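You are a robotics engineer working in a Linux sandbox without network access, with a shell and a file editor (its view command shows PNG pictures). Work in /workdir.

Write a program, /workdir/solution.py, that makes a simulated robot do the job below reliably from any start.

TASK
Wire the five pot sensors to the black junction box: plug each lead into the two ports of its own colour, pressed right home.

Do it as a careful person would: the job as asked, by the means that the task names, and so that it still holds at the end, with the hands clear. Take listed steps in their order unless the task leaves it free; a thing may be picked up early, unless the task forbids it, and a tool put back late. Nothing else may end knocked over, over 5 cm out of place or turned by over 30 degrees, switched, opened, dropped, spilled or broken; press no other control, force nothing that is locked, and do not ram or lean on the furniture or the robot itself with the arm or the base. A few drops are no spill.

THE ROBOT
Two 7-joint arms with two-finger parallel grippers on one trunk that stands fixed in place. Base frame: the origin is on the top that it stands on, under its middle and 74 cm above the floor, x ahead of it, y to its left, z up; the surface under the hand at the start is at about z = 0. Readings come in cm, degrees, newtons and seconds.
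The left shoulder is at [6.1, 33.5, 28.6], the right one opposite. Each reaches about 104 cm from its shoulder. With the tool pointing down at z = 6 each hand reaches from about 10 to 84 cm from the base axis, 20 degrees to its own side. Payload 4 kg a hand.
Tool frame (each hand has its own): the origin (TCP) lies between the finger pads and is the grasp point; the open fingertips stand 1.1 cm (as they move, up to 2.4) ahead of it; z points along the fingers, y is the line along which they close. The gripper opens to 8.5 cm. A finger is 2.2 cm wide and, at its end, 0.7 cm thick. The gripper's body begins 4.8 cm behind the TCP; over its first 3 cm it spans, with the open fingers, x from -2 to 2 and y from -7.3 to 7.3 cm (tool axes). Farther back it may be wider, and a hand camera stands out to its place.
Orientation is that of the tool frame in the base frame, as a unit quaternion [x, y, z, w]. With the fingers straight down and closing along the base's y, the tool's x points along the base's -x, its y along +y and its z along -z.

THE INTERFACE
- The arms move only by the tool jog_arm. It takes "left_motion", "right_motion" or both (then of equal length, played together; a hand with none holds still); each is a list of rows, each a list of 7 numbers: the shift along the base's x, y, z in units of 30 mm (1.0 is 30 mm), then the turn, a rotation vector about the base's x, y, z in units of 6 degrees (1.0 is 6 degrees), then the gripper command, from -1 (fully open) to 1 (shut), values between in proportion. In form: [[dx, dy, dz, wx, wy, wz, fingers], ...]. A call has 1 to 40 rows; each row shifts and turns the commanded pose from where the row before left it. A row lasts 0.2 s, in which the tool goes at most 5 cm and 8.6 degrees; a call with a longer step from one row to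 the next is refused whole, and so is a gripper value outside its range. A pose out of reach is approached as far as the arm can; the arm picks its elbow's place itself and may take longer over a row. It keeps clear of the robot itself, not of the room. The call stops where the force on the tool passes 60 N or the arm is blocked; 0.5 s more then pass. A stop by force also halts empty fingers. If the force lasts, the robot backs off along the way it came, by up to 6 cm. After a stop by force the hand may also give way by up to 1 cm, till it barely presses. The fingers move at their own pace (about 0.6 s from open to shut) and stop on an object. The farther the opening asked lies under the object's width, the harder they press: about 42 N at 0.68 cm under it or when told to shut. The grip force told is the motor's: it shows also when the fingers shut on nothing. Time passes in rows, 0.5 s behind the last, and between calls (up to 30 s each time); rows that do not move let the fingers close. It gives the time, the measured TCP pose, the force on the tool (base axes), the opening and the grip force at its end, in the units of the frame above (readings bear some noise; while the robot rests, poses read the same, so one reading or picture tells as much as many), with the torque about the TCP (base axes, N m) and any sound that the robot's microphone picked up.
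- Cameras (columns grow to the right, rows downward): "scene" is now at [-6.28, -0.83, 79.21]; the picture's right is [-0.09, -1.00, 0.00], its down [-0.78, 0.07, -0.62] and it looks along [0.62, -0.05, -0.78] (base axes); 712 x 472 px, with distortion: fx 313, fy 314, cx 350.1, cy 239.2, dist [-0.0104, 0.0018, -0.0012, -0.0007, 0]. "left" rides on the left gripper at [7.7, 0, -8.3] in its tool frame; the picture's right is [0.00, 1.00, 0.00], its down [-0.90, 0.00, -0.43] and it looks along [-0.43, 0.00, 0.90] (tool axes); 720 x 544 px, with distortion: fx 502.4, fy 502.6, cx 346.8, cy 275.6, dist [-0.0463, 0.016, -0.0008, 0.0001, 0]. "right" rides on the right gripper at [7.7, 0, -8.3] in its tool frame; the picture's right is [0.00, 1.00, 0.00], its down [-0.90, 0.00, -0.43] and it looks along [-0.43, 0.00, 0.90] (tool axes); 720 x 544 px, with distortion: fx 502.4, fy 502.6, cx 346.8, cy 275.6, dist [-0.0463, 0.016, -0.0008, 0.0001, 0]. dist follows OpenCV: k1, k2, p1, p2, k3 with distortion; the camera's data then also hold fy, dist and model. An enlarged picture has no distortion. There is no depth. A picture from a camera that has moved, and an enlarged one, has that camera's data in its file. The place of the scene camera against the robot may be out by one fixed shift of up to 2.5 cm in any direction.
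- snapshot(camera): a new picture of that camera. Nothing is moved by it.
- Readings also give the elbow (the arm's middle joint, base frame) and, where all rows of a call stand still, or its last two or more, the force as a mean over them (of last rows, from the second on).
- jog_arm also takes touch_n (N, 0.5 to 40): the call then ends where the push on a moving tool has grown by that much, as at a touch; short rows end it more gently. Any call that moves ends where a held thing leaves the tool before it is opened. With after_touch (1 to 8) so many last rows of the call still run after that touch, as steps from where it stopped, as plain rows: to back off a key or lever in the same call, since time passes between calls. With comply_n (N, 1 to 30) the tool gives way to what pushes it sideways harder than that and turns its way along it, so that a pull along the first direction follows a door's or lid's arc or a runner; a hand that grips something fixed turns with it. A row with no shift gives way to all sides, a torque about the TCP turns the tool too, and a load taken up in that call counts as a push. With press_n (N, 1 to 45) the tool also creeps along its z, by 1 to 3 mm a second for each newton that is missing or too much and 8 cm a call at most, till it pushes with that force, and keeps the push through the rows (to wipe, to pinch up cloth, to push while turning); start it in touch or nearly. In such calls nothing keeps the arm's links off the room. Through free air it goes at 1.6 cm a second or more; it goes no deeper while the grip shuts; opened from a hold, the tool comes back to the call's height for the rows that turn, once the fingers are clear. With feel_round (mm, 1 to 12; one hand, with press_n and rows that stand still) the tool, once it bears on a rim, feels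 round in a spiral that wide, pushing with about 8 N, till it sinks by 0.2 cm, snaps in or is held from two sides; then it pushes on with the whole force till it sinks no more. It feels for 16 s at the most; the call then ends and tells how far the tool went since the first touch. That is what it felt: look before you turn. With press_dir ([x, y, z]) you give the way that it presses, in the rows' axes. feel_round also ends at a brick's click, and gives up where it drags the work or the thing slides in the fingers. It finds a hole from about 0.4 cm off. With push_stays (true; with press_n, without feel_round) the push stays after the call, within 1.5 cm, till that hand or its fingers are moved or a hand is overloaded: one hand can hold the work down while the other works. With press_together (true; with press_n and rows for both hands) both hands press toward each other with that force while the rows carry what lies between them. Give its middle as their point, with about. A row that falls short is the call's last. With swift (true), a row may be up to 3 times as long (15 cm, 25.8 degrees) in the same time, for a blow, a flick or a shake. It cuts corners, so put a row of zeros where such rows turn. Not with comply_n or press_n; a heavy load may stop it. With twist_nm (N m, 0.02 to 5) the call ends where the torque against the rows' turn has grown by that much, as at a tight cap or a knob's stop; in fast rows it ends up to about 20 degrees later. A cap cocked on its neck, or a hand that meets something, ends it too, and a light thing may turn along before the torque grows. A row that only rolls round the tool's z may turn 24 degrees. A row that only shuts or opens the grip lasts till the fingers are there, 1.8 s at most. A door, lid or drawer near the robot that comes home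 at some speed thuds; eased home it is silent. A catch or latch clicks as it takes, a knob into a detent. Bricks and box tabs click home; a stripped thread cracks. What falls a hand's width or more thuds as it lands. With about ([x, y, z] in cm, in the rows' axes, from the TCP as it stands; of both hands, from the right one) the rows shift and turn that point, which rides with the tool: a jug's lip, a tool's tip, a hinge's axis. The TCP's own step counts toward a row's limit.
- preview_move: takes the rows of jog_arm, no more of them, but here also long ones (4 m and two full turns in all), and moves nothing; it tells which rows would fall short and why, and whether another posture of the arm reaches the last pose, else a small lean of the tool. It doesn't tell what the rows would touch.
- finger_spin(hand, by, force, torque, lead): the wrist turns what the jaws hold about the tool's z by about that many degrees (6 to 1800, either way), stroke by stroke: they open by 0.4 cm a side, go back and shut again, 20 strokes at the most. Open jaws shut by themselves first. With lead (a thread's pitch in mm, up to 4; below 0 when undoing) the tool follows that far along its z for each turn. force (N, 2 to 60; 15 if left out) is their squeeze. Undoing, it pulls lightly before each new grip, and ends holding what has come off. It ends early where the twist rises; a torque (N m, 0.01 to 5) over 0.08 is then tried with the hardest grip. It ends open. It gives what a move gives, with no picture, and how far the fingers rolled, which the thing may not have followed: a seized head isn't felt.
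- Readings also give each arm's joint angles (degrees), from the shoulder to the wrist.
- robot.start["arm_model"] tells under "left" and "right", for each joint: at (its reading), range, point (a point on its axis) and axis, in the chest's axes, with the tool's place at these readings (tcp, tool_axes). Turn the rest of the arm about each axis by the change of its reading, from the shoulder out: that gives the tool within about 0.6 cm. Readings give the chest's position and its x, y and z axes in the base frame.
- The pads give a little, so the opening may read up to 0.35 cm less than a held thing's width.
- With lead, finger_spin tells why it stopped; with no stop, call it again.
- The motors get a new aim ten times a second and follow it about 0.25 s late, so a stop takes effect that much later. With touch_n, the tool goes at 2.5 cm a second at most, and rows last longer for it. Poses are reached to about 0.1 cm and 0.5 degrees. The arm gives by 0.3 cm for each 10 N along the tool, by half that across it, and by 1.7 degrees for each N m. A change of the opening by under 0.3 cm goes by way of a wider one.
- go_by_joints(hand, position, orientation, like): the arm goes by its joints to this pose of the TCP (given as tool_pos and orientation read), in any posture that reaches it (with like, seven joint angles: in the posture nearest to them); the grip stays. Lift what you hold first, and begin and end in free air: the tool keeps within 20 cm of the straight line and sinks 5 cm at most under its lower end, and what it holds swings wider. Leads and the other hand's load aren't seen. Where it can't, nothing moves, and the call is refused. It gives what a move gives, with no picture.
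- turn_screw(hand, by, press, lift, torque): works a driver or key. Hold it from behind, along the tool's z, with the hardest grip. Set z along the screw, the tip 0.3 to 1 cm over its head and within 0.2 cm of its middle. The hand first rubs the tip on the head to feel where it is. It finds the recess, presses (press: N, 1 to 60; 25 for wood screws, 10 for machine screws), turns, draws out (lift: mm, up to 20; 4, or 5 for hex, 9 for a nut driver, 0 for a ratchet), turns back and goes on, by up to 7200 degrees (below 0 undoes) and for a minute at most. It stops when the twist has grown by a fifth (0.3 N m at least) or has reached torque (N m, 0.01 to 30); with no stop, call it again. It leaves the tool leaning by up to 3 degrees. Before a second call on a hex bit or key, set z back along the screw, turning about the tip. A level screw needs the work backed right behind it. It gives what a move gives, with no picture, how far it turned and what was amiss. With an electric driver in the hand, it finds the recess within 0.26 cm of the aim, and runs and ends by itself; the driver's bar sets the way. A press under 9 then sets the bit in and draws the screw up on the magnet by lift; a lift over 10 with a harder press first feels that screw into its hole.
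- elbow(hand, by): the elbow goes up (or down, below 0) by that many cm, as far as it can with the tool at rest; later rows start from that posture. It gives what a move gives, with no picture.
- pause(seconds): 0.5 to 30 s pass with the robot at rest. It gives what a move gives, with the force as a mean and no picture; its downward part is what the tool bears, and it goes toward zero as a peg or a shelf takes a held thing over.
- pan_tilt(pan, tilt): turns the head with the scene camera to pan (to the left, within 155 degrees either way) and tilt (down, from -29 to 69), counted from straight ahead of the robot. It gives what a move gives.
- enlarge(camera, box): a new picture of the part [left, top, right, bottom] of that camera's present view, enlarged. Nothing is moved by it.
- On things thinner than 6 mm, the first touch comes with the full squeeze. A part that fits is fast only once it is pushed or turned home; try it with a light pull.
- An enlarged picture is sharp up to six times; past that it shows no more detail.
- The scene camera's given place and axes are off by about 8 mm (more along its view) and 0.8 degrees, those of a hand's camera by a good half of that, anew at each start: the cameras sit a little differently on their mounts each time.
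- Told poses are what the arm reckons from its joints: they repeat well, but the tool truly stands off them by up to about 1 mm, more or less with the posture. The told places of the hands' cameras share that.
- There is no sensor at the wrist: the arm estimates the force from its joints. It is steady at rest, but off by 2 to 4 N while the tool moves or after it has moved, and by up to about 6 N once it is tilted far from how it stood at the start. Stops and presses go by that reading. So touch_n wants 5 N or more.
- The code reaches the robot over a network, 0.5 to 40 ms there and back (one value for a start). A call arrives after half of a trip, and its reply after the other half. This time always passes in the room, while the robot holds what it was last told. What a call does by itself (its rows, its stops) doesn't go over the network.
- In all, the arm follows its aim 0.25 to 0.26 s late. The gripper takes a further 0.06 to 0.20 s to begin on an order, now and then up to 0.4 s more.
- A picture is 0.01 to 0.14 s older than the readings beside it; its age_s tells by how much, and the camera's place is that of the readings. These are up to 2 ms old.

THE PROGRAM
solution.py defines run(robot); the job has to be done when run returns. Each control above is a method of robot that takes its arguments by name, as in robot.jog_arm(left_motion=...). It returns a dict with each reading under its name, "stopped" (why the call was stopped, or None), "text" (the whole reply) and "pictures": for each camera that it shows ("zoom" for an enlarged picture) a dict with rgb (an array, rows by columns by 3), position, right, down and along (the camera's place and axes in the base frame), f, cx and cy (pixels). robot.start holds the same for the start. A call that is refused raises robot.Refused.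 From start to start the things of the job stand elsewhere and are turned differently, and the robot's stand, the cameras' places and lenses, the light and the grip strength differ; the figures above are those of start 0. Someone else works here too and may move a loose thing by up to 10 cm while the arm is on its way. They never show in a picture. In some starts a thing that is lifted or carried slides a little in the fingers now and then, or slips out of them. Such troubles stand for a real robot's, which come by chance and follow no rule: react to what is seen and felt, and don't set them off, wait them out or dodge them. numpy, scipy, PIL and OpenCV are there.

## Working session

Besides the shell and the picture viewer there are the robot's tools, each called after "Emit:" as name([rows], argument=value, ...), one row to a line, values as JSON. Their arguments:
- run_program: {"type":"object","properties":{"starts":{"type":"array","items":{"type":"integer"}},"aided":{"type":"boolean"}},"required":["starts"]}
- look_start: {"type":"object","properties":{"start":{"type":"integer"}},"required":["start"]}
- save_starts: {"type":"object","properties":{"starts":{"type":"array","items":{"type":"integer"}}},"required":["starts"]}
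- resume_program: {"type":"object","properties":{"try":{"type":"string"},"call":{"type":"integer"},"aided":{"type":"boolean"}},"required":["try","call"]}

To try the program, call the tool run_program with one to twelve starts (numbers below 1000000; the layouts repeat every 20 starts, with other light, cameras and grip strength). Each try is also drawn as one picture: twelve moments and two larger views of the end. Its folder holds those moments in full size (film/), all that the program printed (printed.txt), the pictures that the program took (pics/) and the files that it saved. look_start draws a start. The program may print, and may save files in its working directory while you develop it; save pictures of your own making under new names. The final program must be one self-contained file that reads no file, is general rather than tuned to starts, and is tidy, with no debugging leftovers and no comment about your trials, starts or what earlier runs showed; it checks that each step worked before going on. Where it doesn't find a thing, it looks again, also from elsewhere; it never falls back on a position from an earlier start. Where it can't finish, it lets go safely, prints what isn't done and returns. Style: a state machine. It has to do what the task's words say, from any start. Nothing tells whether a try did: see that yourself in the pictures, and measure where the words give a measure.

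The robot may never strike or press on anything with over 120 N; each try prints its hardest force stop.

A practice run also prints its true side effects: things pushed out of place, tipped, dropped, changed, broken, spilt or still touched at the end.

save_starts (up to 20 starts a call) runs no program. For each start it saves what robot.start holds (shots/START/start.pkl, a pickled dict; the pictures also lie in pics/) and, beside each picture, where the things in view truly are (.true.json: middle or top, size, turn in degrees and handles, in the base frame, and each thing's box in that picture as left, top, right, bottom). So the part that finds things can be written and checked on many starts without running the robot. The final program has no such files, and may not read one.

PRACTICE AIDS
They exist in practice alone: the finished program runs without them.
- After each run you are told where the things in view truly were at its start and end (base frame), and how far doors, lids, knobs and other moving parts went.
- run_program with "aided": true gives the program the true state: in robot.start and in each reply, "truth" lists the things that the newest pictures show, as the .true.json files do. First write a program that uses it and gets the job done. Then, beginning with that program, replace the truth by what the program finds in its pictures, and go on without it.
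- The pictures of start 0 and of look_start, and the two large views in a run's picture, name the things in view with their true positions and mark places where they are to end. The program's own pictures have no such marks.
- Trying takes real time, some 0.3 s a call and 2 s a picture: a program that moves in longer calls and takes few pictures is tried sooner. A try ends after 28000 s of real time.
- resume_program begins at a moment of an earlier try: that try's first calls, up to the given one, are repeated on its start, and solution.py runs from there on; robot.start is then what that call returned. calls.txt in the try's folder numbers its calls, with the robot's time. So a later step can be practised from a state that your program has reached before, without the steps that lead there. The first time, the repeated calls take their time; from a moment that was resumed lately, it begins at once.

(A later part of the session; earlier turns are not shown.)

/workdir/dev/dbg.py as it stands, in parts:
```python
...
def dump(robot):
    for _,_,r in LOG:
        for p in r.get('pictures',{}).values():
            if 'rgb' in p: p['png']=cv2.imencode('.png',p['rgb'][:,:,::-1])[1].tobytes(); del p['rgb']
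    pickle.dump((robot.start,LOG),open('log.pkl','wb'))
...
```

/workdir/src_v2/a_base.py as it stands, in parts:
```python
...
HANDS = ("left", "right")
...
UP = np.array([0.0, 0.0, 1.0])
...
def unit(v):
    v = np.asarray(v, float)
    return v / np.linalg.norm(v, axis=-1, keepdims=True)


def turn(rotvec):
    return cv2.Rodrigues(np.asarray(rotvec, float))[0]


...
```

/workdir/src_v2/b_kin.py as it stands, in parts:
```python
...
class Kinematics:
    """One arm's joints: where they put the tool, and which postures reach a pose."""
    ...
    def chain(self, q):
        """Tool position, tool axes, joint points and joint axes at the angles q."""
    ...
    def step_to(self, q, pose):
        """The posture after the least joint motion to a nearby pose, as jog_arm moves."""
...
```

```bash
cd /workdir/dev; cat > jogfit.py <<'E'
from load import *
def jogs():
    out=[]
    for d in sorted(glob.glob('/workdir/runs/017_*')):
        s,L=pickle.load(open(d+'/log.pkl','rb')); K={h:Kinematics(s,h) for h in HANDS}; prev=s
        for n,(c,k,r) in enumerate(L,1):
            if c=='jog_arm' and not r['stopped'] and 'reach' not in r['text'] and set(k)<={'left_motion','right_motion'}:
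                for h in HANDS:
                    if h+'_motion' in k and np.abs(np.array(k[h+'_motion'])[:,:6]).sum()>1.5:
                        out.append((d[-3:],n,h,K[h],np.radians(prev[h+'_joint angles']),np.array(k[h+'_motion']),np.radians(r[h+'_joint angles'])))
            if 'left_tool_pos' in r: prev=r
    return out
def swivel(K,q):
    _,_,P,_=K.chain(q); line=unit(P[5]-P[1]); up=unit(UP-line*line[2]); e=P[3]-P[1]
    return np.degrees(np.arctan2(e@np.cross(up,line),e@up))
def minnorm(K,q,rows):
    p,R=K.chain(q)[:2]; Q=[q]
    for m in rows:
        p=p+3*m[:3]; R=turn(np.radians(6*m[3:6]))@R; n=K.step_to(q,(p,R)); q=q if n is None else n; Q.append(q)
    return np.array(Q)
if __name__=='__main__':
    D=jogs(); pickle.dump([(a,b,h,q,r,e) for a,b,h,K,q,r,e in D],open('/tmp/jogs.pkl','wb')); res=[]
    for d,n,h,K,q,rows,e in D:
        Q=minnorm(K,q,rows); res.append((swivel(K,e)-swivel(K,Q[-1]),d,n,h,len(rows),q,Q[-1],e,swivel(K,q),swivel(K,e)))
    err=np.array([r[0] for r in res]); print(len(res),np.percentile(np.abs(err),[50,75,90,95,99]))
    seen=set()
    for r in sorted(res,key=lambda r:-abs(r[0])):
        key=(r[3],tuple(np.round(np.degrees(r[6])/40)))
        if key in seen or abs(r[0])<4: continue
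        seen.add(key); f=lambda q:' '.join('%4d'%v for v in np.degrees(q))
        print('%4d'%r[0],r[3][0],'%2d'%r[4],'|',f(r[5]),'|',f(r[6]),'|',f(r[7]),'| sw %d %d'%r[8:])
        if len(seen)>27: break
E
python jogfit.py
```

```text
1718 [ 0.22  0.53  1.89  3.8  10.79]
 -15 r  6 |   58   51  -31  124  119   56   34 |   41   34  -46  103   48   51   98 |   32   43  -65  103   61   63   87 | sw -25 -42
 -14 r  7 |   64   52  -22  113  117   49   38 |   44   32  -41  103   44   49  101 |   34   40  -59  103   57   58   91 | sw -18 -37
  10 r  8 |  -13   14  -78   95   13   81  133 |  -64    8  -86  103    8   76  143 |  -46    1  -59  103    1   75  152 | sw -19 0
  -7 r  2 |   55   38  -28  123  107   37   45 |   56   28  -30  123   81   33   67 |   47   32  -42  123   84   40   65 | sw -18 -22
  -7 l  7 |   16   49  -19  124 -101   29   -1 |   45   22    8  110  -25   46  -85 |   58   23   25  111  -33   49  -77 | sw 15 -10
   6 l  3 |   22   35   -8  124  -58   36  -36 |    5   42  -19  133  -80   32    2 |   -1   44  -28  132  -77   25    0 | sw 5 20
  -6 r  3 |   50   42  -37  123  106   44   48 |   47   49  -39  138  137   63   15 |   42   52  -46  138  135   67   20 | sw -24 -36
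  -6 r  8 |  -13   14  -79   94   14   83  132 |  -64   11  -89  103   11   76  138 |  -63   15  -93  103   16   77  133 | sw -21 -22
  -5 r 15 |  -13   14  -78   95   14   81  133 |  -68   24 -114   86   22  102  157 |  -64   27 -115   86   25  104  153 | sw -20 -48
   5 l  2 |   28   38   -7  115  -56   37  -45 |   14   43  -17  121  -69   34  -20 |    9   45  -25  120  -63   29  -25 | sw 5 18
  -5 r  2 |   59   40  -23  116  100   34   54 |   58   44  -25  128  132   49   17 |   53   46  -32  128  130   52   21 | sw -16 -24
  -5 r  2 |   58   39  -24  119  103   35   50 |   58   44  -26  130  129   50   20 |   53   46  -33  129  128   54   24 | sw -16 -24
  -5 r  2 |   57   39  -25  118  102   34   52 |   60   44  -25  129  127   51   22 |   55   46  -32  129  126   55   24 | sw -16 -23
  -4 r  2 |   62   39  -24  120  101   37   47 |   66   44  -25  130  124   53   18 |   62   45  -31  131  123   56   21 | sw -16 -22
  -4 r  2 |   61   37  -21  124  107   34   42 |   62   26  -21  123   78   29   69 |   56   28  -30  123   81   33   67 | sw -13 -15
  -4 l  2 |   26   36  -10  121  -71   28  -43 |   10   43  -22  130 -102   28    4 |   14   42  -16  130 -101   32    1 | sw 7 12
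  -4 l  2 |   23   33   -6  130  -79   31  -29 |   27   25    1  122  -53   38  -56 |   34   25   11  122  -56   42  -52 | sw 4 -4
```

```bash
cd /workdir; ls; wc -l src/*.py; cat build.sh
```

```text
build.sh
dev
pics
runs
shots
solution.py
src
src_v1
src_v2
start0
view
   65 src/a_base.py
   72 src/b_kin.py
   89 src/c_rig.py
   75 src/d_view.py
   83 src/e_board.py
  206 src/e_plug.py
  138 src/f_plan.py
   86 src/g_eyes.py
  630 src/h_job.py
 1444 total
#!/bin/bash
cd /workdir
if [ "$1" = final ]; then cat src/*.py > solution.py; else cat src/*.py dev/dbg.py dev/wrap.py > solution.py; [ -n "$1" ] && sed -i "s/^LIMIT=None/LIMIT=$1/" solution.py; fi
python -c "import ast;ast.parse(open('solution.py').read())"
```

```bash
cd /workdir; cat src/h_job.py
```

```text
# --------------------------------------------------------------------------- the job

GRIP_TILT = 35.0
SLANT_GRIP = Plug(np.array([0.62, 0.0, 1.88]), heading(90 - GRIP_TILT)[[0, 2, 1]])
PICK_OPENING, TAKE_OPENING, RELEASE_OPENING = 2.8, 4.0, 2.6
KEEP_AZIMUTH = {"left": -100.0, "right": 0.0}
HANG_AZIMUTH = {"left": -140.0, "right": 20.0}
SPAN = 31.0
ROW = {"left": "junction box", "right": "sensor"}
PRESS = {"press_n": 24, "press_dir": [0, 0, -1]}
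HOME, PROUD = 0.8, 0.45
PATIENCE = 7


def is_slanted(grip):
    return angle_between(grip.axis, SLANT_GRIP.axis) < 20


def pose_for(grip, plug, azimuth):
    """The tool's pose, heading about `azimuth`, in which a plug held by that grip lies where `plug` is."""
    R = slant(azimuth, GRIP_TILT)
    now = R @ grip.axis
    R = turn(np.cross(now, plug.axis) / np.sinc(angle_between(now, plug.axis) / 180)) @ R
    return plug.centre - R @ grip.centre, R


def backed(pose, distance):
    return pose[0] - distance * pose[1][:, 2], pose[1]


def raised(pose, height):
    return pose[0] + height * UP, pose[1]


def upright(tip):
    return Plug(tip + PIN_END * UP, -UP)


def cable_toward(grip, azimuth):
    """Tool axes with the fingers straight down in which the held plug's cable leaves toward that azimuth."""
    return slant(azimuth if grip.axis[0] > 0 else azimuth + 180, 0)


def hanging_pose(grip, spot, toward):
    """The pose from which a lead's free plug just touches the spot, with the cable leaving `toward` an azimuth."""
    out, height = (4.4, 36.1) if is_slanted(grip) else (7.7, 39.7)
    return spot - out * heading(toward) + height * UP, cable_toward(grip, toward)


def standing_grasp(plug, azimuth):
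    """The pose in which the fingers take a standing plug. They follow its lean only so far:
    they square it up as they shut, and the camera must stay off the table."""
    forward, sideways = (np.degrees(np.arcsin(plug.axis @ heading(azimuth + a))) for a in (0, 90))
    R = turn(heading(azimuth) * np.radians(np.clip(sideways, -10, 10))) @ slant(azimuth, GRIP_TILT + np.clip(forward, -12, 10))
    return plug.centre - R @ SLANT_GRIP.centre, R


def resting_pose(grip, spot, axes):
    """The pose with these axes in which a held plug lies just over the table, its pin at the spot."""
    plug = grip.carried((np.zeros(3), axes))
    return np.r_[(spot - PIN_END * plug.axis - plug.centre)[:2], max(2.7, 0.3 - plug.tip[2])], axes


def watch_pose(spot, azimuth):
    """The pose from which a hand looks at the spot where it is to take a standing plug."""
    return spot - 9 * heading(azimuth) + 13 * UP, slant(azimuth, 30)


def flat_grasp(plug, azimuth, pitch, roll):
    """The pose in which the fingers take a lying plug from above, their tips just off the table."""
    R = slant(azimuth, pitch)
    R = turn(heading(azimuth) * np.radians(roll)) @ R
    lowest = np.abs(R[2]) @ [1.1, PICK_OPENING / 2 + 0.7, 2.4]
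    return plug.centre + R[:, 2] * (lowest + 0.3 - plug.centre[2]) / R[2, 2], R


class Job:
    """The state machine. The left hand serves the junction box and the right hand the sensors. A plug can
    only be pushed in from a slanted grip, which a hand takes while the other hand stands it on its pin."""

    def __init__(self, robot):
        self.rig = Planner(robot)
        self.eyes = Eyes(self.rig)
        self.names, self.stands = None, {}
        self.colour, self.azimuth = None, None
        self.held = {hand: None for hand in HANDS}
        self.seated, self.proud = set(), set()
        self.seen = {}
        self.missed = []
        self.troubles, self.failures = Counter(), Counter()
        self.inspections = 0

    def run(self):
        state = self.survey
        while state:
            try:
                state = state()
            except (Trouble, self.rig.robot.Refused) as trouble:
                print(f"{self.colour or 'board'}, {state.__name__}: {trouble}")
                self.troubles[self.colour] += 1
                self.failures[state] += 1
                if state == self.finish:
                    break
                state = self.recover if self.troubles[self.colour] < 2 * PATIENCE else self.finish
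        self.report()

    def report(self):
        missing = [f"the {colour} lead's {ROW[hand]} plug" for colour in TINTS for hand in HANDS
                   if (colour, hand) not in self.seated - self.proud]
        print("Not pressed home: " + ", ".join(missing) if missing else "All ten plugs are pressed home.")

    # ---- what is where

    def port(self, hand, colour=None):
        first = 5 if hand == "left" else 0
        return self.rig.board.ports[self.names.index(colour or self.colour, first)]

    def port_azimuth(self, hand, port):
        """The box hand leans along its row over the empty ports. The sensor hand leans back over the pots,
        and a little to the side where its wrist would else be too straight."""
        yaw, plug = self.rig.board.yaw, upright(port)
        if hand == "left":
            return max(yaw - 90, -98)
        cost = lambda swing: swing / 20 + self.rig.posture(hand, pose_for(SLANT_GRIP, plug, yaw - swing), None, (0,))[0]
        return yaw - min((0, 15, 30, 45), key=cost)

    def on_table(self, point):
        return self.rig.board.distance(point) > 0 and 12 < point[0] < 85 and self.rig.wall < point[1] < 85

    def holds_plug(self, hand):
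        return self.rig.grip[hand] == 1 and 1.15 < self.rig.width(hand) < 1.65

    def holders(self):
        return [hand for hand in HANDS if self.held[hand]]

    def ends(self):
        return {(self.colour, hand) for hand in HANDS}

    def anchor(self, hand):
        """Where the other end of the lead in this hand is held or plugged in; None if it is free."""
        other = OTHER[hand]
        if self.held[other]:
            return self.rig.pose(other)[0]
        return self.port(other) + 3 * UP if (self.colour, other) in self.seated else None

    def note_plugs(self, view, colours):
        for colour in colours:
            plugs = self.eyes.sight(view, colour).lying(self.on_table)
            if len(plugs) > len(self.seen.get(colour, [])):
                self.seen[colour] = plugs

    def overviews(self, hand):
        """Poses from which the hand's camera covers its side of the table, and then the middle."""
        middle = self.rig.board.origin[1]
        y = middle + 40 if hand == "left" else self.rig.wall + 21
        aims = ((57, y, -22), (40, y, -15), (28, middle / 2 + 10 * SIDE[hand], -5), (60, middle + 14 * SIDE[hand], -25))
        return [self.eyes.aimed(hand, slant(180, tilt), np.array([x, y, 0]), 44) for x, y, tilt in aims]

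    def choose_stand(self, taker):
        """A spot before the board where the taker can get at a standing plug, and the azimuth it comes from."""
        giver, rig, options = OTHER[taker], self.rig, []
        ys, azimuths = ((-6, -1, -11), (-105, -120)) if taker == "left" else ((16, 10, 22, 4), (40, 50, 30))
        for (i, x), (j, y), (k, azimuth) in product(enumerate((31, 34, 28)), enumerate(ys), enumerate(azimuths)):
            spot = np.array([x, y, 0.0])
            cost = 0.8 * (i + j + k) + 2 * max(8 - rig.board.distance(spot), 0)
            if cost < min([option[0] for option in options], default=np.inf):
                cost += rig.posture(taker, watch_pose(spot, azimuth))[0] / 2
                taking, q = rig.posture(taker, pose_for(SLANT_GRIP, upright(spot), azimuth))
                if q is not None and cost < np.inf:
                    hang = raised(hanging_pose(Plug(UP, -heading(0)), spot, azimuth + 180), 4)
                    options.append((cost + taking + rig.posture(giver, hang, rig.balls(taker, q))[0], spot, azimuth))
        if not options:
            raise Trouble("no room before the board")
        return min(options, key=lambda option: option[0])[1:]

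    def park(self, hand):
        """Take an empty hand out of the other arm's way."""
        place = [40.0, 48, 30] if hand == "left" else [36.0, -24, 30]
        self.rig.travel(hand, (np.array(place), slant(KEEP_AZIMUTH[hand], 0)), swivels=(20,) if hand == "left" else SWIVELS)

    # ---- states

    def survey(self):
        rig, eyes = self.rig, self.eyes
        scene = eyes.snapshot("scene")
        rig.board, match = PortMap(scene).best()
        rig.wall = right_edge(scene)[0] + 1
        rig.set_both_fingers(TAKE_OPENING)
        rig.travel("right", (np.array([36.0, -24, 28]), slant(-60, 0)))
        if match < 0.3:
            rig.travel("left", (np.array([36.0, 34, 28]), slant(60, 0)))
            raise Trouble("the board does not show")
        eyes.discs.clear()
        wide = []
        for hand in HANDS:
            self.study_board(hand)
            first, second = self.overviews(hand)[:2]
            rig.travel(hand, first)
            wide.append(eyes.snapshot(hand))
            rig.glide({hand: [second]})
            wide.append(eyes.snapshot(hand))
        names = eyes.name_ports()
        edge, clearness = right_edge(wide[-1])
        if clearness > 0.3 and abs(edge - rig.wall) < 8:
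            rig.wall = edge - 1
        for view in wide:
            self.note_plugs(view, TINTS)
        self.stands = {hand: self.choose_stand(hand) for hand in HANDS}
        self.names = names
        return self.next_lead

    def study_board(self, hand):
        """Find the board exactly, and with it how the hand's camera sits, from far and from near."""
        rig, eyes = self.rig, self.eyes
        middle = rig.board.ports.mean(0)
        outward = bearing(middle - rig.arm[hand].points[1]) + 180
        for tilt, roll in ((30, 70), (15, 0), (30, -70))[::SIDE[hand]]:
            rig.travel(hand, eyes.aimed(hand, slant(outward, -tilt) @ turn(UP * np.radians(roll)), middle, 34))
            view = eyes.snapshot(hand)
            board, match = PortMap(view).best()
            if match > 0.25:
                eyes.note_discs(view, board)
                rig.board = board
        rig.board = eyes.calibrate(hand, rig.board)
        port = rig.board.ports[6 if hand == "left" else 2]
        near = pose_for(SLANT_GRIP, upright(port), self.port_azimuth(hand, port))
        rig.travel(hand, backed(near, 15))
        eyes.note_discs(eyes.snapshot(hand), rig.board)
        rig.glide({hand: [backed(near, 3)]})
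        eyes.note_discs(eyes.snapshot(hand), rig.board)
        rig.glide({hand: [backed(near, 15)]})
        rig.board = eyes.calibrate(hand, rig.board)

    def next_lead(self):
        """The box's ports are filled from right to left, so that the box hand has no plug in its way."""
        self.missed = []
        self.failures.clear()
        for self.colour in self.names[5:]:
            if self.troubles[self.colour] < PATIENCE and not self.ends() <= self.seated - self.proud:
                return self.decide
        self.colour = None
        return self.inspect if self.inspections < 3 else self.finish

    def decide(self):
        holders, seated = self.holders(), self.ends() & self.seated
        if self.troubles[self.colour] >= PATIENCE or max(self.failures.values(), default=0) >= 2 and holders:
            return self.set_down if holders else self.next_lead
        if not holders:
            if len(seated) == 2 and not seated & self.proud:
                return self.next_lead
            return self.unplug if seated else self.pick_up
        if len(holders) + len(seated) == 1:
            return self.hand_over
        if not all(is_slanted(self.held[hand]) for hand in holders):
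            return self.lay_down
        return self.carry_to_port

    def search(self):
        rig = self.rig
        self.seen.pop(self.colour, None)
        for hand in HANDS:
            self.park(OTHER[hand])
            for pose in self.overviews(hand):
                if rig.posture(hand, pose, rig.other_balls(hand))[1] is not None:
                    rig.travel(hand, pose)
                    self.note_plugs(self.eyes.snapshot(hand), [self.colour])
                if self.seen.get(self.colour):
                    return self.pick_up
        raise Trouble("the lead is not to be seen")

    def best_grasp(self, hand, plugs, sight=None):
        """The plug that is easiest to take, and the pose for it."""
        rig, best = self.rig, (np.inf, None, None)
        for plug in plugs:
            base = (12 * sight.clutter(plug) if sight else 0) \
                + 5 * sum(np.linalg.norm(plug.centre - place) < 1.5 for place in self.missed) \
                + 0.05 * np.linalg.norm(plug.centre - rig.pose(hand)[0])
            for flip, pitch, roll in product((0, 180), (0, 14, -14), (0, 9, -9)):
                cost = base + 0.012 * flip + 0.1 * abs(pitch) + 0.25 * abs(roll)
                if cost < best[0]:
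                    pose = flat_grasp(plug, bearing(plug.axis) + flip, pitch, roll)
                    cost += rig.posture(hand, pose, swivels=(0, 15 * -SIDE[hand]))[0]
                    if cost < best[0] and rig.posture(hand, raised(pose, 11))[1] is not None:
                        best = (cost, plug, pose)
        if best[1] is None:
            raise Trouble("no plug of the lead is within reach")
        return best[1:]

    def pick_up(self):
        rig, eyes = self.rig, self.eyes
        if not self.seen.get(self.colour):
            return self.search
        plugs = self.seen[self.colour]
        hand = "left" if plugs[0].centre[1] > rig.board.origin[1] / 2 else "right"
        rig.set_fingers(hand, PICK_OPENING)
        plug, grasp = self.best_grasp(hand, plugs)
        if rig.posture(hand, raised(grasp, 6), rig.other_balls(hand))[0] > rig.posture(hand, raised(grasp, 6))[0]:
            self.park(OTHER[hand])
        for _ in range(3):
            rig.travel(hand, raised(grasp, 11))
            sight = eyes.sight(eyes.close_up(hand, plug.centre, 7), self.colour)
            plugs = sight.lying(self.on_table)
            if not plugs:
                sight = eyes.sight(eyes.snapshot(hand), self.colour)
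                plugs = sight.lying(self.on_table)
            if not plugs:
                return self.search
            self.seen[self.colour] = plugs
            plug, grasp = self.best_grasp(hand, plugs, sight)
            rig.travel(hand, raised(grasp, 11 if angle_between(grasp[1][:, 0], rig.pose(hand)[1][:, 0]) > 14 else 6))
            sight = eyes.sight(eyes.close_up(hand, plug.centre, 4), self.colour)
            close = sight.lying(lambda point: np.linalg.norm(point - plug.centre) < 1.5)
            if close:
                grasp = (grasp[0] + close[0].centre - plug.centre, grasp[1])
                break
        else:
            raise Trouble("the plug does not stay in view")
        self.missed.append(plug.centre)
        rig.glide({hand: [raised(grasp, 3), grasp]}, speed=8)
        self.take(hand, close[0])
        self.seen.pop(self.colour)
        p, R = rig.pose(hand)
        y = max(p[1], rig.wall + 15 if hand == "right" else 38)
        rig.glide({hand: [(p + 8 * UP, R), (np.array([min(p[0], 47), y, 33]), R), (np.array([33, y, 43.5]), R)]},
                  speed=14)
        return self.decide

    def standing_plug(self, taker):
        """The plug at the taker's stand, from three pictures; None if it does not show or is not still."""
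        rig, eyes = self.rig, self.eyes
        spot, azimuth = self.stands[taker]
        sights, plugs = [], []
        for radius, back, aside in ((8, None, None), (5, 8, 6), (4.5, 5, 0)):
            if plugs:
                p, R = backed(pose_for(SLANT_GRIP, upright(plugs[-1].tip), azimuth), back)
                rig.glide({taker: [(p + aside * heading(azimuth + 90 * SIDE[taker]), R)]})
            centre = plugs[-1].centre if plugs else spot + PIN_END * UP
            sights.append(eyes.sight(eyes.close_up(taker, centre, radius), self.colour))
            plugs.append(sights[-1].standing(centre))
            if not plugs[-1]:
                return None
        centre = crossing([sight.view.position for sight in sights], [plug.centre for plug in plugs])
        plug, share = fit_plug(sights, Plug(centre, plugs[-1].axis), lambda p: p.axis[:2] / 0.3)
        if share < 0.6 or plug.tip[2] < -0.5:
            return None
        ray = plug.centre - sights[-1].view.position
        return plug if plug.tip[2] > 0.35 else Plug(plug.centre - ray * plug.tip[2] / ray[2], plug.axis)

    def hand_over(self):
        rig = self.rig
        giver = self.holders()[0]
        taker = OTHER[giver]
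        spot, azimuth = self.stands[taker]
        toward = HANG_AZIMUTH[giver] if is_slanted(self.held[giver]) else azimuth + 180
        hang, watch = hanging_pose(self.held[giver], spot, toward), watch_pose(spot, azimuth)
        rig.set_fingers(taker, TAKE_OPENING)
        rig.travel(taker, watch)
        if rig.pose(giver)[0][2] < 30:
            rig.glide({giver: [raised(hang, -3), raised(hang, 1.5)]}, speed=12)
        else:
            rig.travel(giver, raised(hang, 4), floor=34)
        rig.glide({giver: [raised(hang, 0.8)]}, speed=3)
        height, ahead = -0.8, heading(azimuth)
        for _ in range(5):
            rig.glide({giver: [raised(hang, height)]}, speed=0.8)
            self.check_grip(giver)
            plug = self.standing_plug(taker)
            landed = plug and plug.tip[2] < 0.35
            if landed and plug.axis @ ahead < 0.33 and angle_between(plug.axis, -UP) < 30:
                break
            height += -0.4 if not plug else 0.8 if landed else -plug.tip[2] - 0.3
            rig.glide({taker: [watch]})
        else:
            raise Trouble("the free plug does not stand still on its pin")
        grasp = standing_grasp(plug, azimuth)
        rig.glide({taker: [backed(grasp, 5)]})
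        rig.glide({taker: [grasp]}, speed=6)
        self.take(taker, plug)
        clear, apart = spot - 7 * ahead + 16 * UP, unit(heading(max(azimuth, -85)) + 0.6 * UP)
        if is_slanted(self.held[giver]):
            away = rig.facing(giver, clear + SPAN * apart, toward)
        else:
            away = clear + (SPAN + 2) * apart, hang[1]
        rig.swing(taker, {taker: (clear, slant(azimuth - 10, 15)), giver: away})
        return self.decide

    def check_grip(self, hand):
        if not self.holds_plug(hand):
            raise Trouble(f"the {hand} hand does not hold the plug alone")

    def take(self, hand, plug):
        """Shut the fingers on a plug; they centre it and square it up between them."""
        self.rig.set_fingers(hand, 0)
        self.check_grip(hand)
        centre, axis = plug.seen_from(self.rig.pose(hand))
        self.held[hand] = Plug(centre * [1, 0, 1], unit(axis * [1, 0, 1]))

    def lay_down(self):
        """The hand with the poorer grip lays its plug between the stands, to take it anew from its own."""
        rig = self.rig
        hand = max(HANDS, key=lambda h: angle_between(self.held[h].axis, SLANT_GRIP.axis))
        keeper, spot = OTHER[hand], np.mean([spot for spot, _ in self.stands.values()], axis=0)
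        toward = 85 * SIDE[keeper]
        down = resting_pose(self.held[hand], spot, cable_toward(self.held[hand], toward))
        aside = rig.facing(keeper, spot + SPAN * heading(toward) + 14 * UP, toward + 180)
        rig.swing(keeper, {hand: raised(down, 10), keeper: raised(aside, 3)})
        rig.glide({hand: [down], keeper: [aside]}, speed=8)
        self.held[hand] = None
        rig.set_fingers(hand, TAKE_OPENING)
        rig.glide({hand: [raised(down, 7), (down[0] + [0, 4 * SIDE[hand], 14], down[1])]})
        return self.decide

    def port_pose(self, hand, offset):
        """The pose that has the tip of the hand's plug at that offset from its port."""
        return pose_for(self.held[hand] or SLANT_GRIP, upright(self.port(hand) + offset), self.azimuth)

    def approach_pose(self, hand):
        return backed(self.port_pose(hand, 2 * UP), 16 if hand == "left" else 13)

    def tip_height(self, hand):
        return (self.held[hand].carried(self.rig.pose(hand)).tip - self.port(hand))[2]

    def carry_to_port(self):
        rig = self.rig
        hand = self.holders()[0]
        self.azimuth = self.port_azimuth(hand, self.port(hand))
        if self.held[OTHER[hand]]:
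            wait = rig.facing("right", self.port("left") + [-22, -12, 14], 15)
            rig.swing("left", {"left": self.approach_pose("left"), "right": wait})
        else:
            rig.travel(hand, self.approach_pose(hand), anchor=self.anchor(hand))
        self.check_grip(hand)
        rig.clutter = ARCH_HEIGHT
        if self.track_board(self.eyes.snapshot(hand)):
            return self.carry_to_port
        rig.glide({hand: [self.port_pose(hand, 2 * UP)]}, speed=14)
        return self.push_in

    def track_board(self, view):
        """Follow the board if it has been moved; returns whether it had."""
        layers = {colour: self.eyes.sight(view, colour).coloured for colour in TINTS}
        ports = PortMap(view, [layers[name] for name in self.names])
        board, match = ports.best()
        moved = match > 0.12 and ports.match(self.rig.board) < 0.5 * match
        if moved:
            self.rig.board = board
            self.stands = {hand: self.choose_stand(hand) for hand in HANDS}
        return moved

    def line_up(self, hand):
        """Correct the port's place by its disc, and the grip if the plug has slid in the fingers."""
        board, grip = self.rig.board, self.held[hand]
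        view = self.eyes.close_up(hand, self.port(hand) + 3 * UP, 5.5)
        lag = self.eyes.sight(view, self.colour).lag(grip.carried(self.rig.pose(hand)))
        if lag is not None and abs(lag) > 0.45:
            self.held[hand] = Plug(grip.centre - lag * grip.axis, grip.axis)
        centre = disc_centre(view, self.port(hand), 0.8)
        if centre is not None:
            self.rig.board = Board(*(board.origin + centre - self.port(hand))[:2], board.yaw)
        return lag, self.rig.board.origin - board.origin

    def sweep_port(self, hand, aim, start):
        """Touch down beside the hole and circle it, to push any cable off; returns the height of the touch."""
        rig = self.rig
        beside = aim + 0.95 * heading(start)
        rig.glide({hand: [self.port_pose(hand, beside + 0.8 * UP)]}, speed=5)
        rig.move({hand: [self.port_pose(hand, beside - 0.6 * UP)]}, speed=1.2, touch_n=6)
        level = self.tip_height(hand)
        over = aim + (level + 0.08) * UP
        circle = [self.port_pose(hand, over + 1.2 * heading(start + angle)) for angle in range(0, 391, 30)]
        rig.move({hand: circle + [self.port_pose(hand, over)]}, speed=3, touch_n=12)
        rig.glide({hand: [self.port_pose(hand, over + 0.05 * UP)]}, speed=3)
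        return level

    def rock(self, hand, degrees):
        """A plug that sits askew in the fingers jams half way: lean it about its pin while pressing."""
        p, R = self.rig.pose(hand)
        pivot = self.held[hand].carried((p, R)).tip + 0.4 * UP
        lean = turn(heading(self.azimuth + 90) * np.radians(degrees))
        self.rig.move({hand: [(pivot + lean @ (p - pivot), lean @ R)]}, spin=8, **PRESS)

    def push_in(self):
        rig = self.rig
        hand = self.holders()[0]
        for ahead, side in ((0, 90), (0, -90), (0.6, 90), (-0.6, -90)):
            self.line_up(hand)
            level = self.sweep_port(hand, ahead * heading(self.azimuth), self.azimuth + side)
            self.check_grip(hand)
            rig.stay(hand, 3, feel_round=5, **PRESS)
            for lean in (8, -16, 8):
                if 0.25 < level - self.tip_height(hand) < HOME:
                    self.rock(hand, lean)
            if level - self.tip_height(hand) >= HOME:
                return self.let_go
            rig.glide({hand: [raised(rig.pose(hand), 2 - self.tip_height(hand))]}, speed=4)
        raise Trouble(f"the plug does not go into the {ROW[hand]} port")

    def plug_lag(self, eye, hand, colour):
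        """How far the plug stands off its port, as that camera sees it: infinite if the port is empty,
        None if it is hidden."""
        port = self.port(hand, colour)
        sight = self.eyes.sight(self.eyes.close_up(eye, port + 2 * UP, 4), colour)
        lag = sight.lag(Plug(port + BODY_END * UP, -UP))
        if lag is None and disc_centre(sight.view, port, 0.5) is not None:
            if sight.view.sample(port + 0.3 * ring(12), sight.coloured).mean() < 0.3:
                return np.inf
        return lag

    def let_go(self):
        rig = self.rig
        hand = self.holders()[0]
        self.check_grip(hand)
        self.held[hand] = None
        self.seated.add((self.colour, hand))
        self.failures.clear()
        rig.set_fingers(hand, RELEASE_OPENING)
        home = rig.pose(hand)
        rig.glide({hand: [backed(home, 5)]}, speed=10)
        if (self.plug_lag(hand, hand, self.colour) or 0) > PROUD:
            self.proud.add((self.colour, hand))
        rig.glide({hand: [backed(home, 18 if hand == "left" else 14)]})
        if hand == "left":
            self.park(hand)
        return self.decide

    def unplug(self):
        """Draw a plug out again: one that stands proud, or the only one of its lead that is in."""
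        rig = self.rig
        hand = min(self.ends() & self.proud or self.ends() & self.seated)[1]
        self.troubles[self.colour] += 1
        self.azimuth = self.port_azimuth(hand, self.port(hand))
        self.park(OTHER[hand])
        rig.set_fingers(hand, PICK_OPENING)
        rig.travel(hand, self.approach_pose(hand))
        if self.track_board(self.eyes.snapshot(hand)):
            return self.unplug
        rig.glide({hand: [backed(self.port_pose(hand, -UP), 5)]}, speed=14)
        lag = self.plug_lag(hand, hand, self.colour) or 0
        self.proud.discard((self.colour, hand))
        if lag == np.inf:
            self.seated.discard((self.colour, hand))
            raise Trouble(f"the {ROW[hand]} port is empty")
        depth = (PIN_END - BODY_END - max(lag, 0)) * UP
        rig.glide({hand: [self.port_pose(hand, -depth)]}, speed=6)
        self.take(hand, upright(self.port(hand) - depth))
        self.seated.discard((self.colour, hand))
        rig.glide({hand: [self.port_pose(hand, 2 * UP)]}, speed=3)
        if self.anchor(hand) is not None:
            return self.push_in
        rig.glide({hand: [self.approach_pose(hand)]})
        return self.recover

    def recover(self):
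        """Take stock of what the hands still hold, and bring them to where the next step can begin."""
        rig = self.rig
        rig.call("pause", seconds=1)
        for hand in HANDS:
            if not (self.held[hand] and self.holds_plug(hand)):
                self.held[hand] = None
                rig.set_fingers(hand, PICK_OPENING)
            pose = rig.pose(hand)
            if pose[0][2] < 15:
                clear = backed(raised(pose, 2 if self.held[hand] else 0), 6)
                rig.move({hand: [raised(pose, 2 if self.held[hand] else 0), clear,
                                 raised(clear, max(17 - clear[0][2], 0))]}, speed=10)
        if not self.names:
            return self.survey if self.troubles[None] < 3 else self.finish
        if not self.colour:
            return self.next_lead
        holders = self.holders()
        if len(holders) == 1:
            self.park(OTHER[holders[0]])
            if self.anchor(holders[0]) is None and rig.pose(holders[0])[0][2] < 35:
                self.lift(holders[0])
        return self.decide

    def lift(self, hand):
        """Raise a lead on the hand's own side till its free end hangs clear."""
        p, R = self.rig.pose(hand)
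        R = turn(np.cross(R[:, 2], -UP) / np.sinc(angle_between(R[:, 2], -UP) / 180)) @ R
        self.rig.glide({hand: [(np.array([min(p[0], 45), p[1], 40]), R), (np.array([33, 28 * SIDE[hand], 43.5]), R)]},
                       speed=12)

    def set_down(self):
        """Lay what the hands hold on the table before the board."""
        rig = self.rig
        self.failures.clear()
        downs = {}
        for hand in self.holders():
            R = slant(KEEP_AZIMUTH[hand], 0) if is_slanted(self.held[hand]) else rig.pose(hand)[1]
            downs[hand] = resting_pose(self.held[hand], rig.board.origin + rig.board.axes @ [-17, 12 * SIDE[hand], 0], R)
        rig.glide({hand: [raised(down, np.clip(rig.pose(hand)[0][2], 16, 26)), raised(down, 2)]
                   for hand, down in downs.items()}, speed=12)
        rig.move({hand: [down] for hand, down in downs.items()}, speed=4)
        self.held = {hand: None for hand in HANDS}
        rig.set_both_fingers(TAKE_OPENING)
        rig.glide({hand: [raised(down, 16)] for hand, down in downs.items()})
        return self.decide

    def inspect(self):
        """Look at every plug once more, since later leads may have tugged at it."""
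        rig = self.rig
        self.inspections += 1
        lags = {end: [] for end in self.seated}
        doubtful = lambda: sorted(end for end in lags if min(lags[end], default=np.inf) > PROUD)
        for eye, swing in (("right", -10), ("left", -60)):
            if doubtful():
                self.park(OTHER[eye])
                middle = upright(rig.board.ports.mean(0))
                rig.travel(eye, backed(pose_for(SLANT_GRIP, middle, rig.board.yaw + swing), 20))
                self.track_board(self.eyes.snapshot(eye))
            for colour, hand in doubtful():
                lag = self.plug_lag(eye, hand, colour)
                lags[colour, hand] += [] if lag is None else [lag]
        faulty = [end for end in doubtful() if lags[end]]
        self.proud |= {end for end in faulty if min(lags[end]) < np.inf}
        self.seated -= set(faulty) - self.proud
        return self.next_lead if faulty else self.finish

    def finish(self):
        if self.holders():
            self.set_down()
        for hand in HANDS:
            self.park(hand)


def run(robot):
    Job(robot).run()
```

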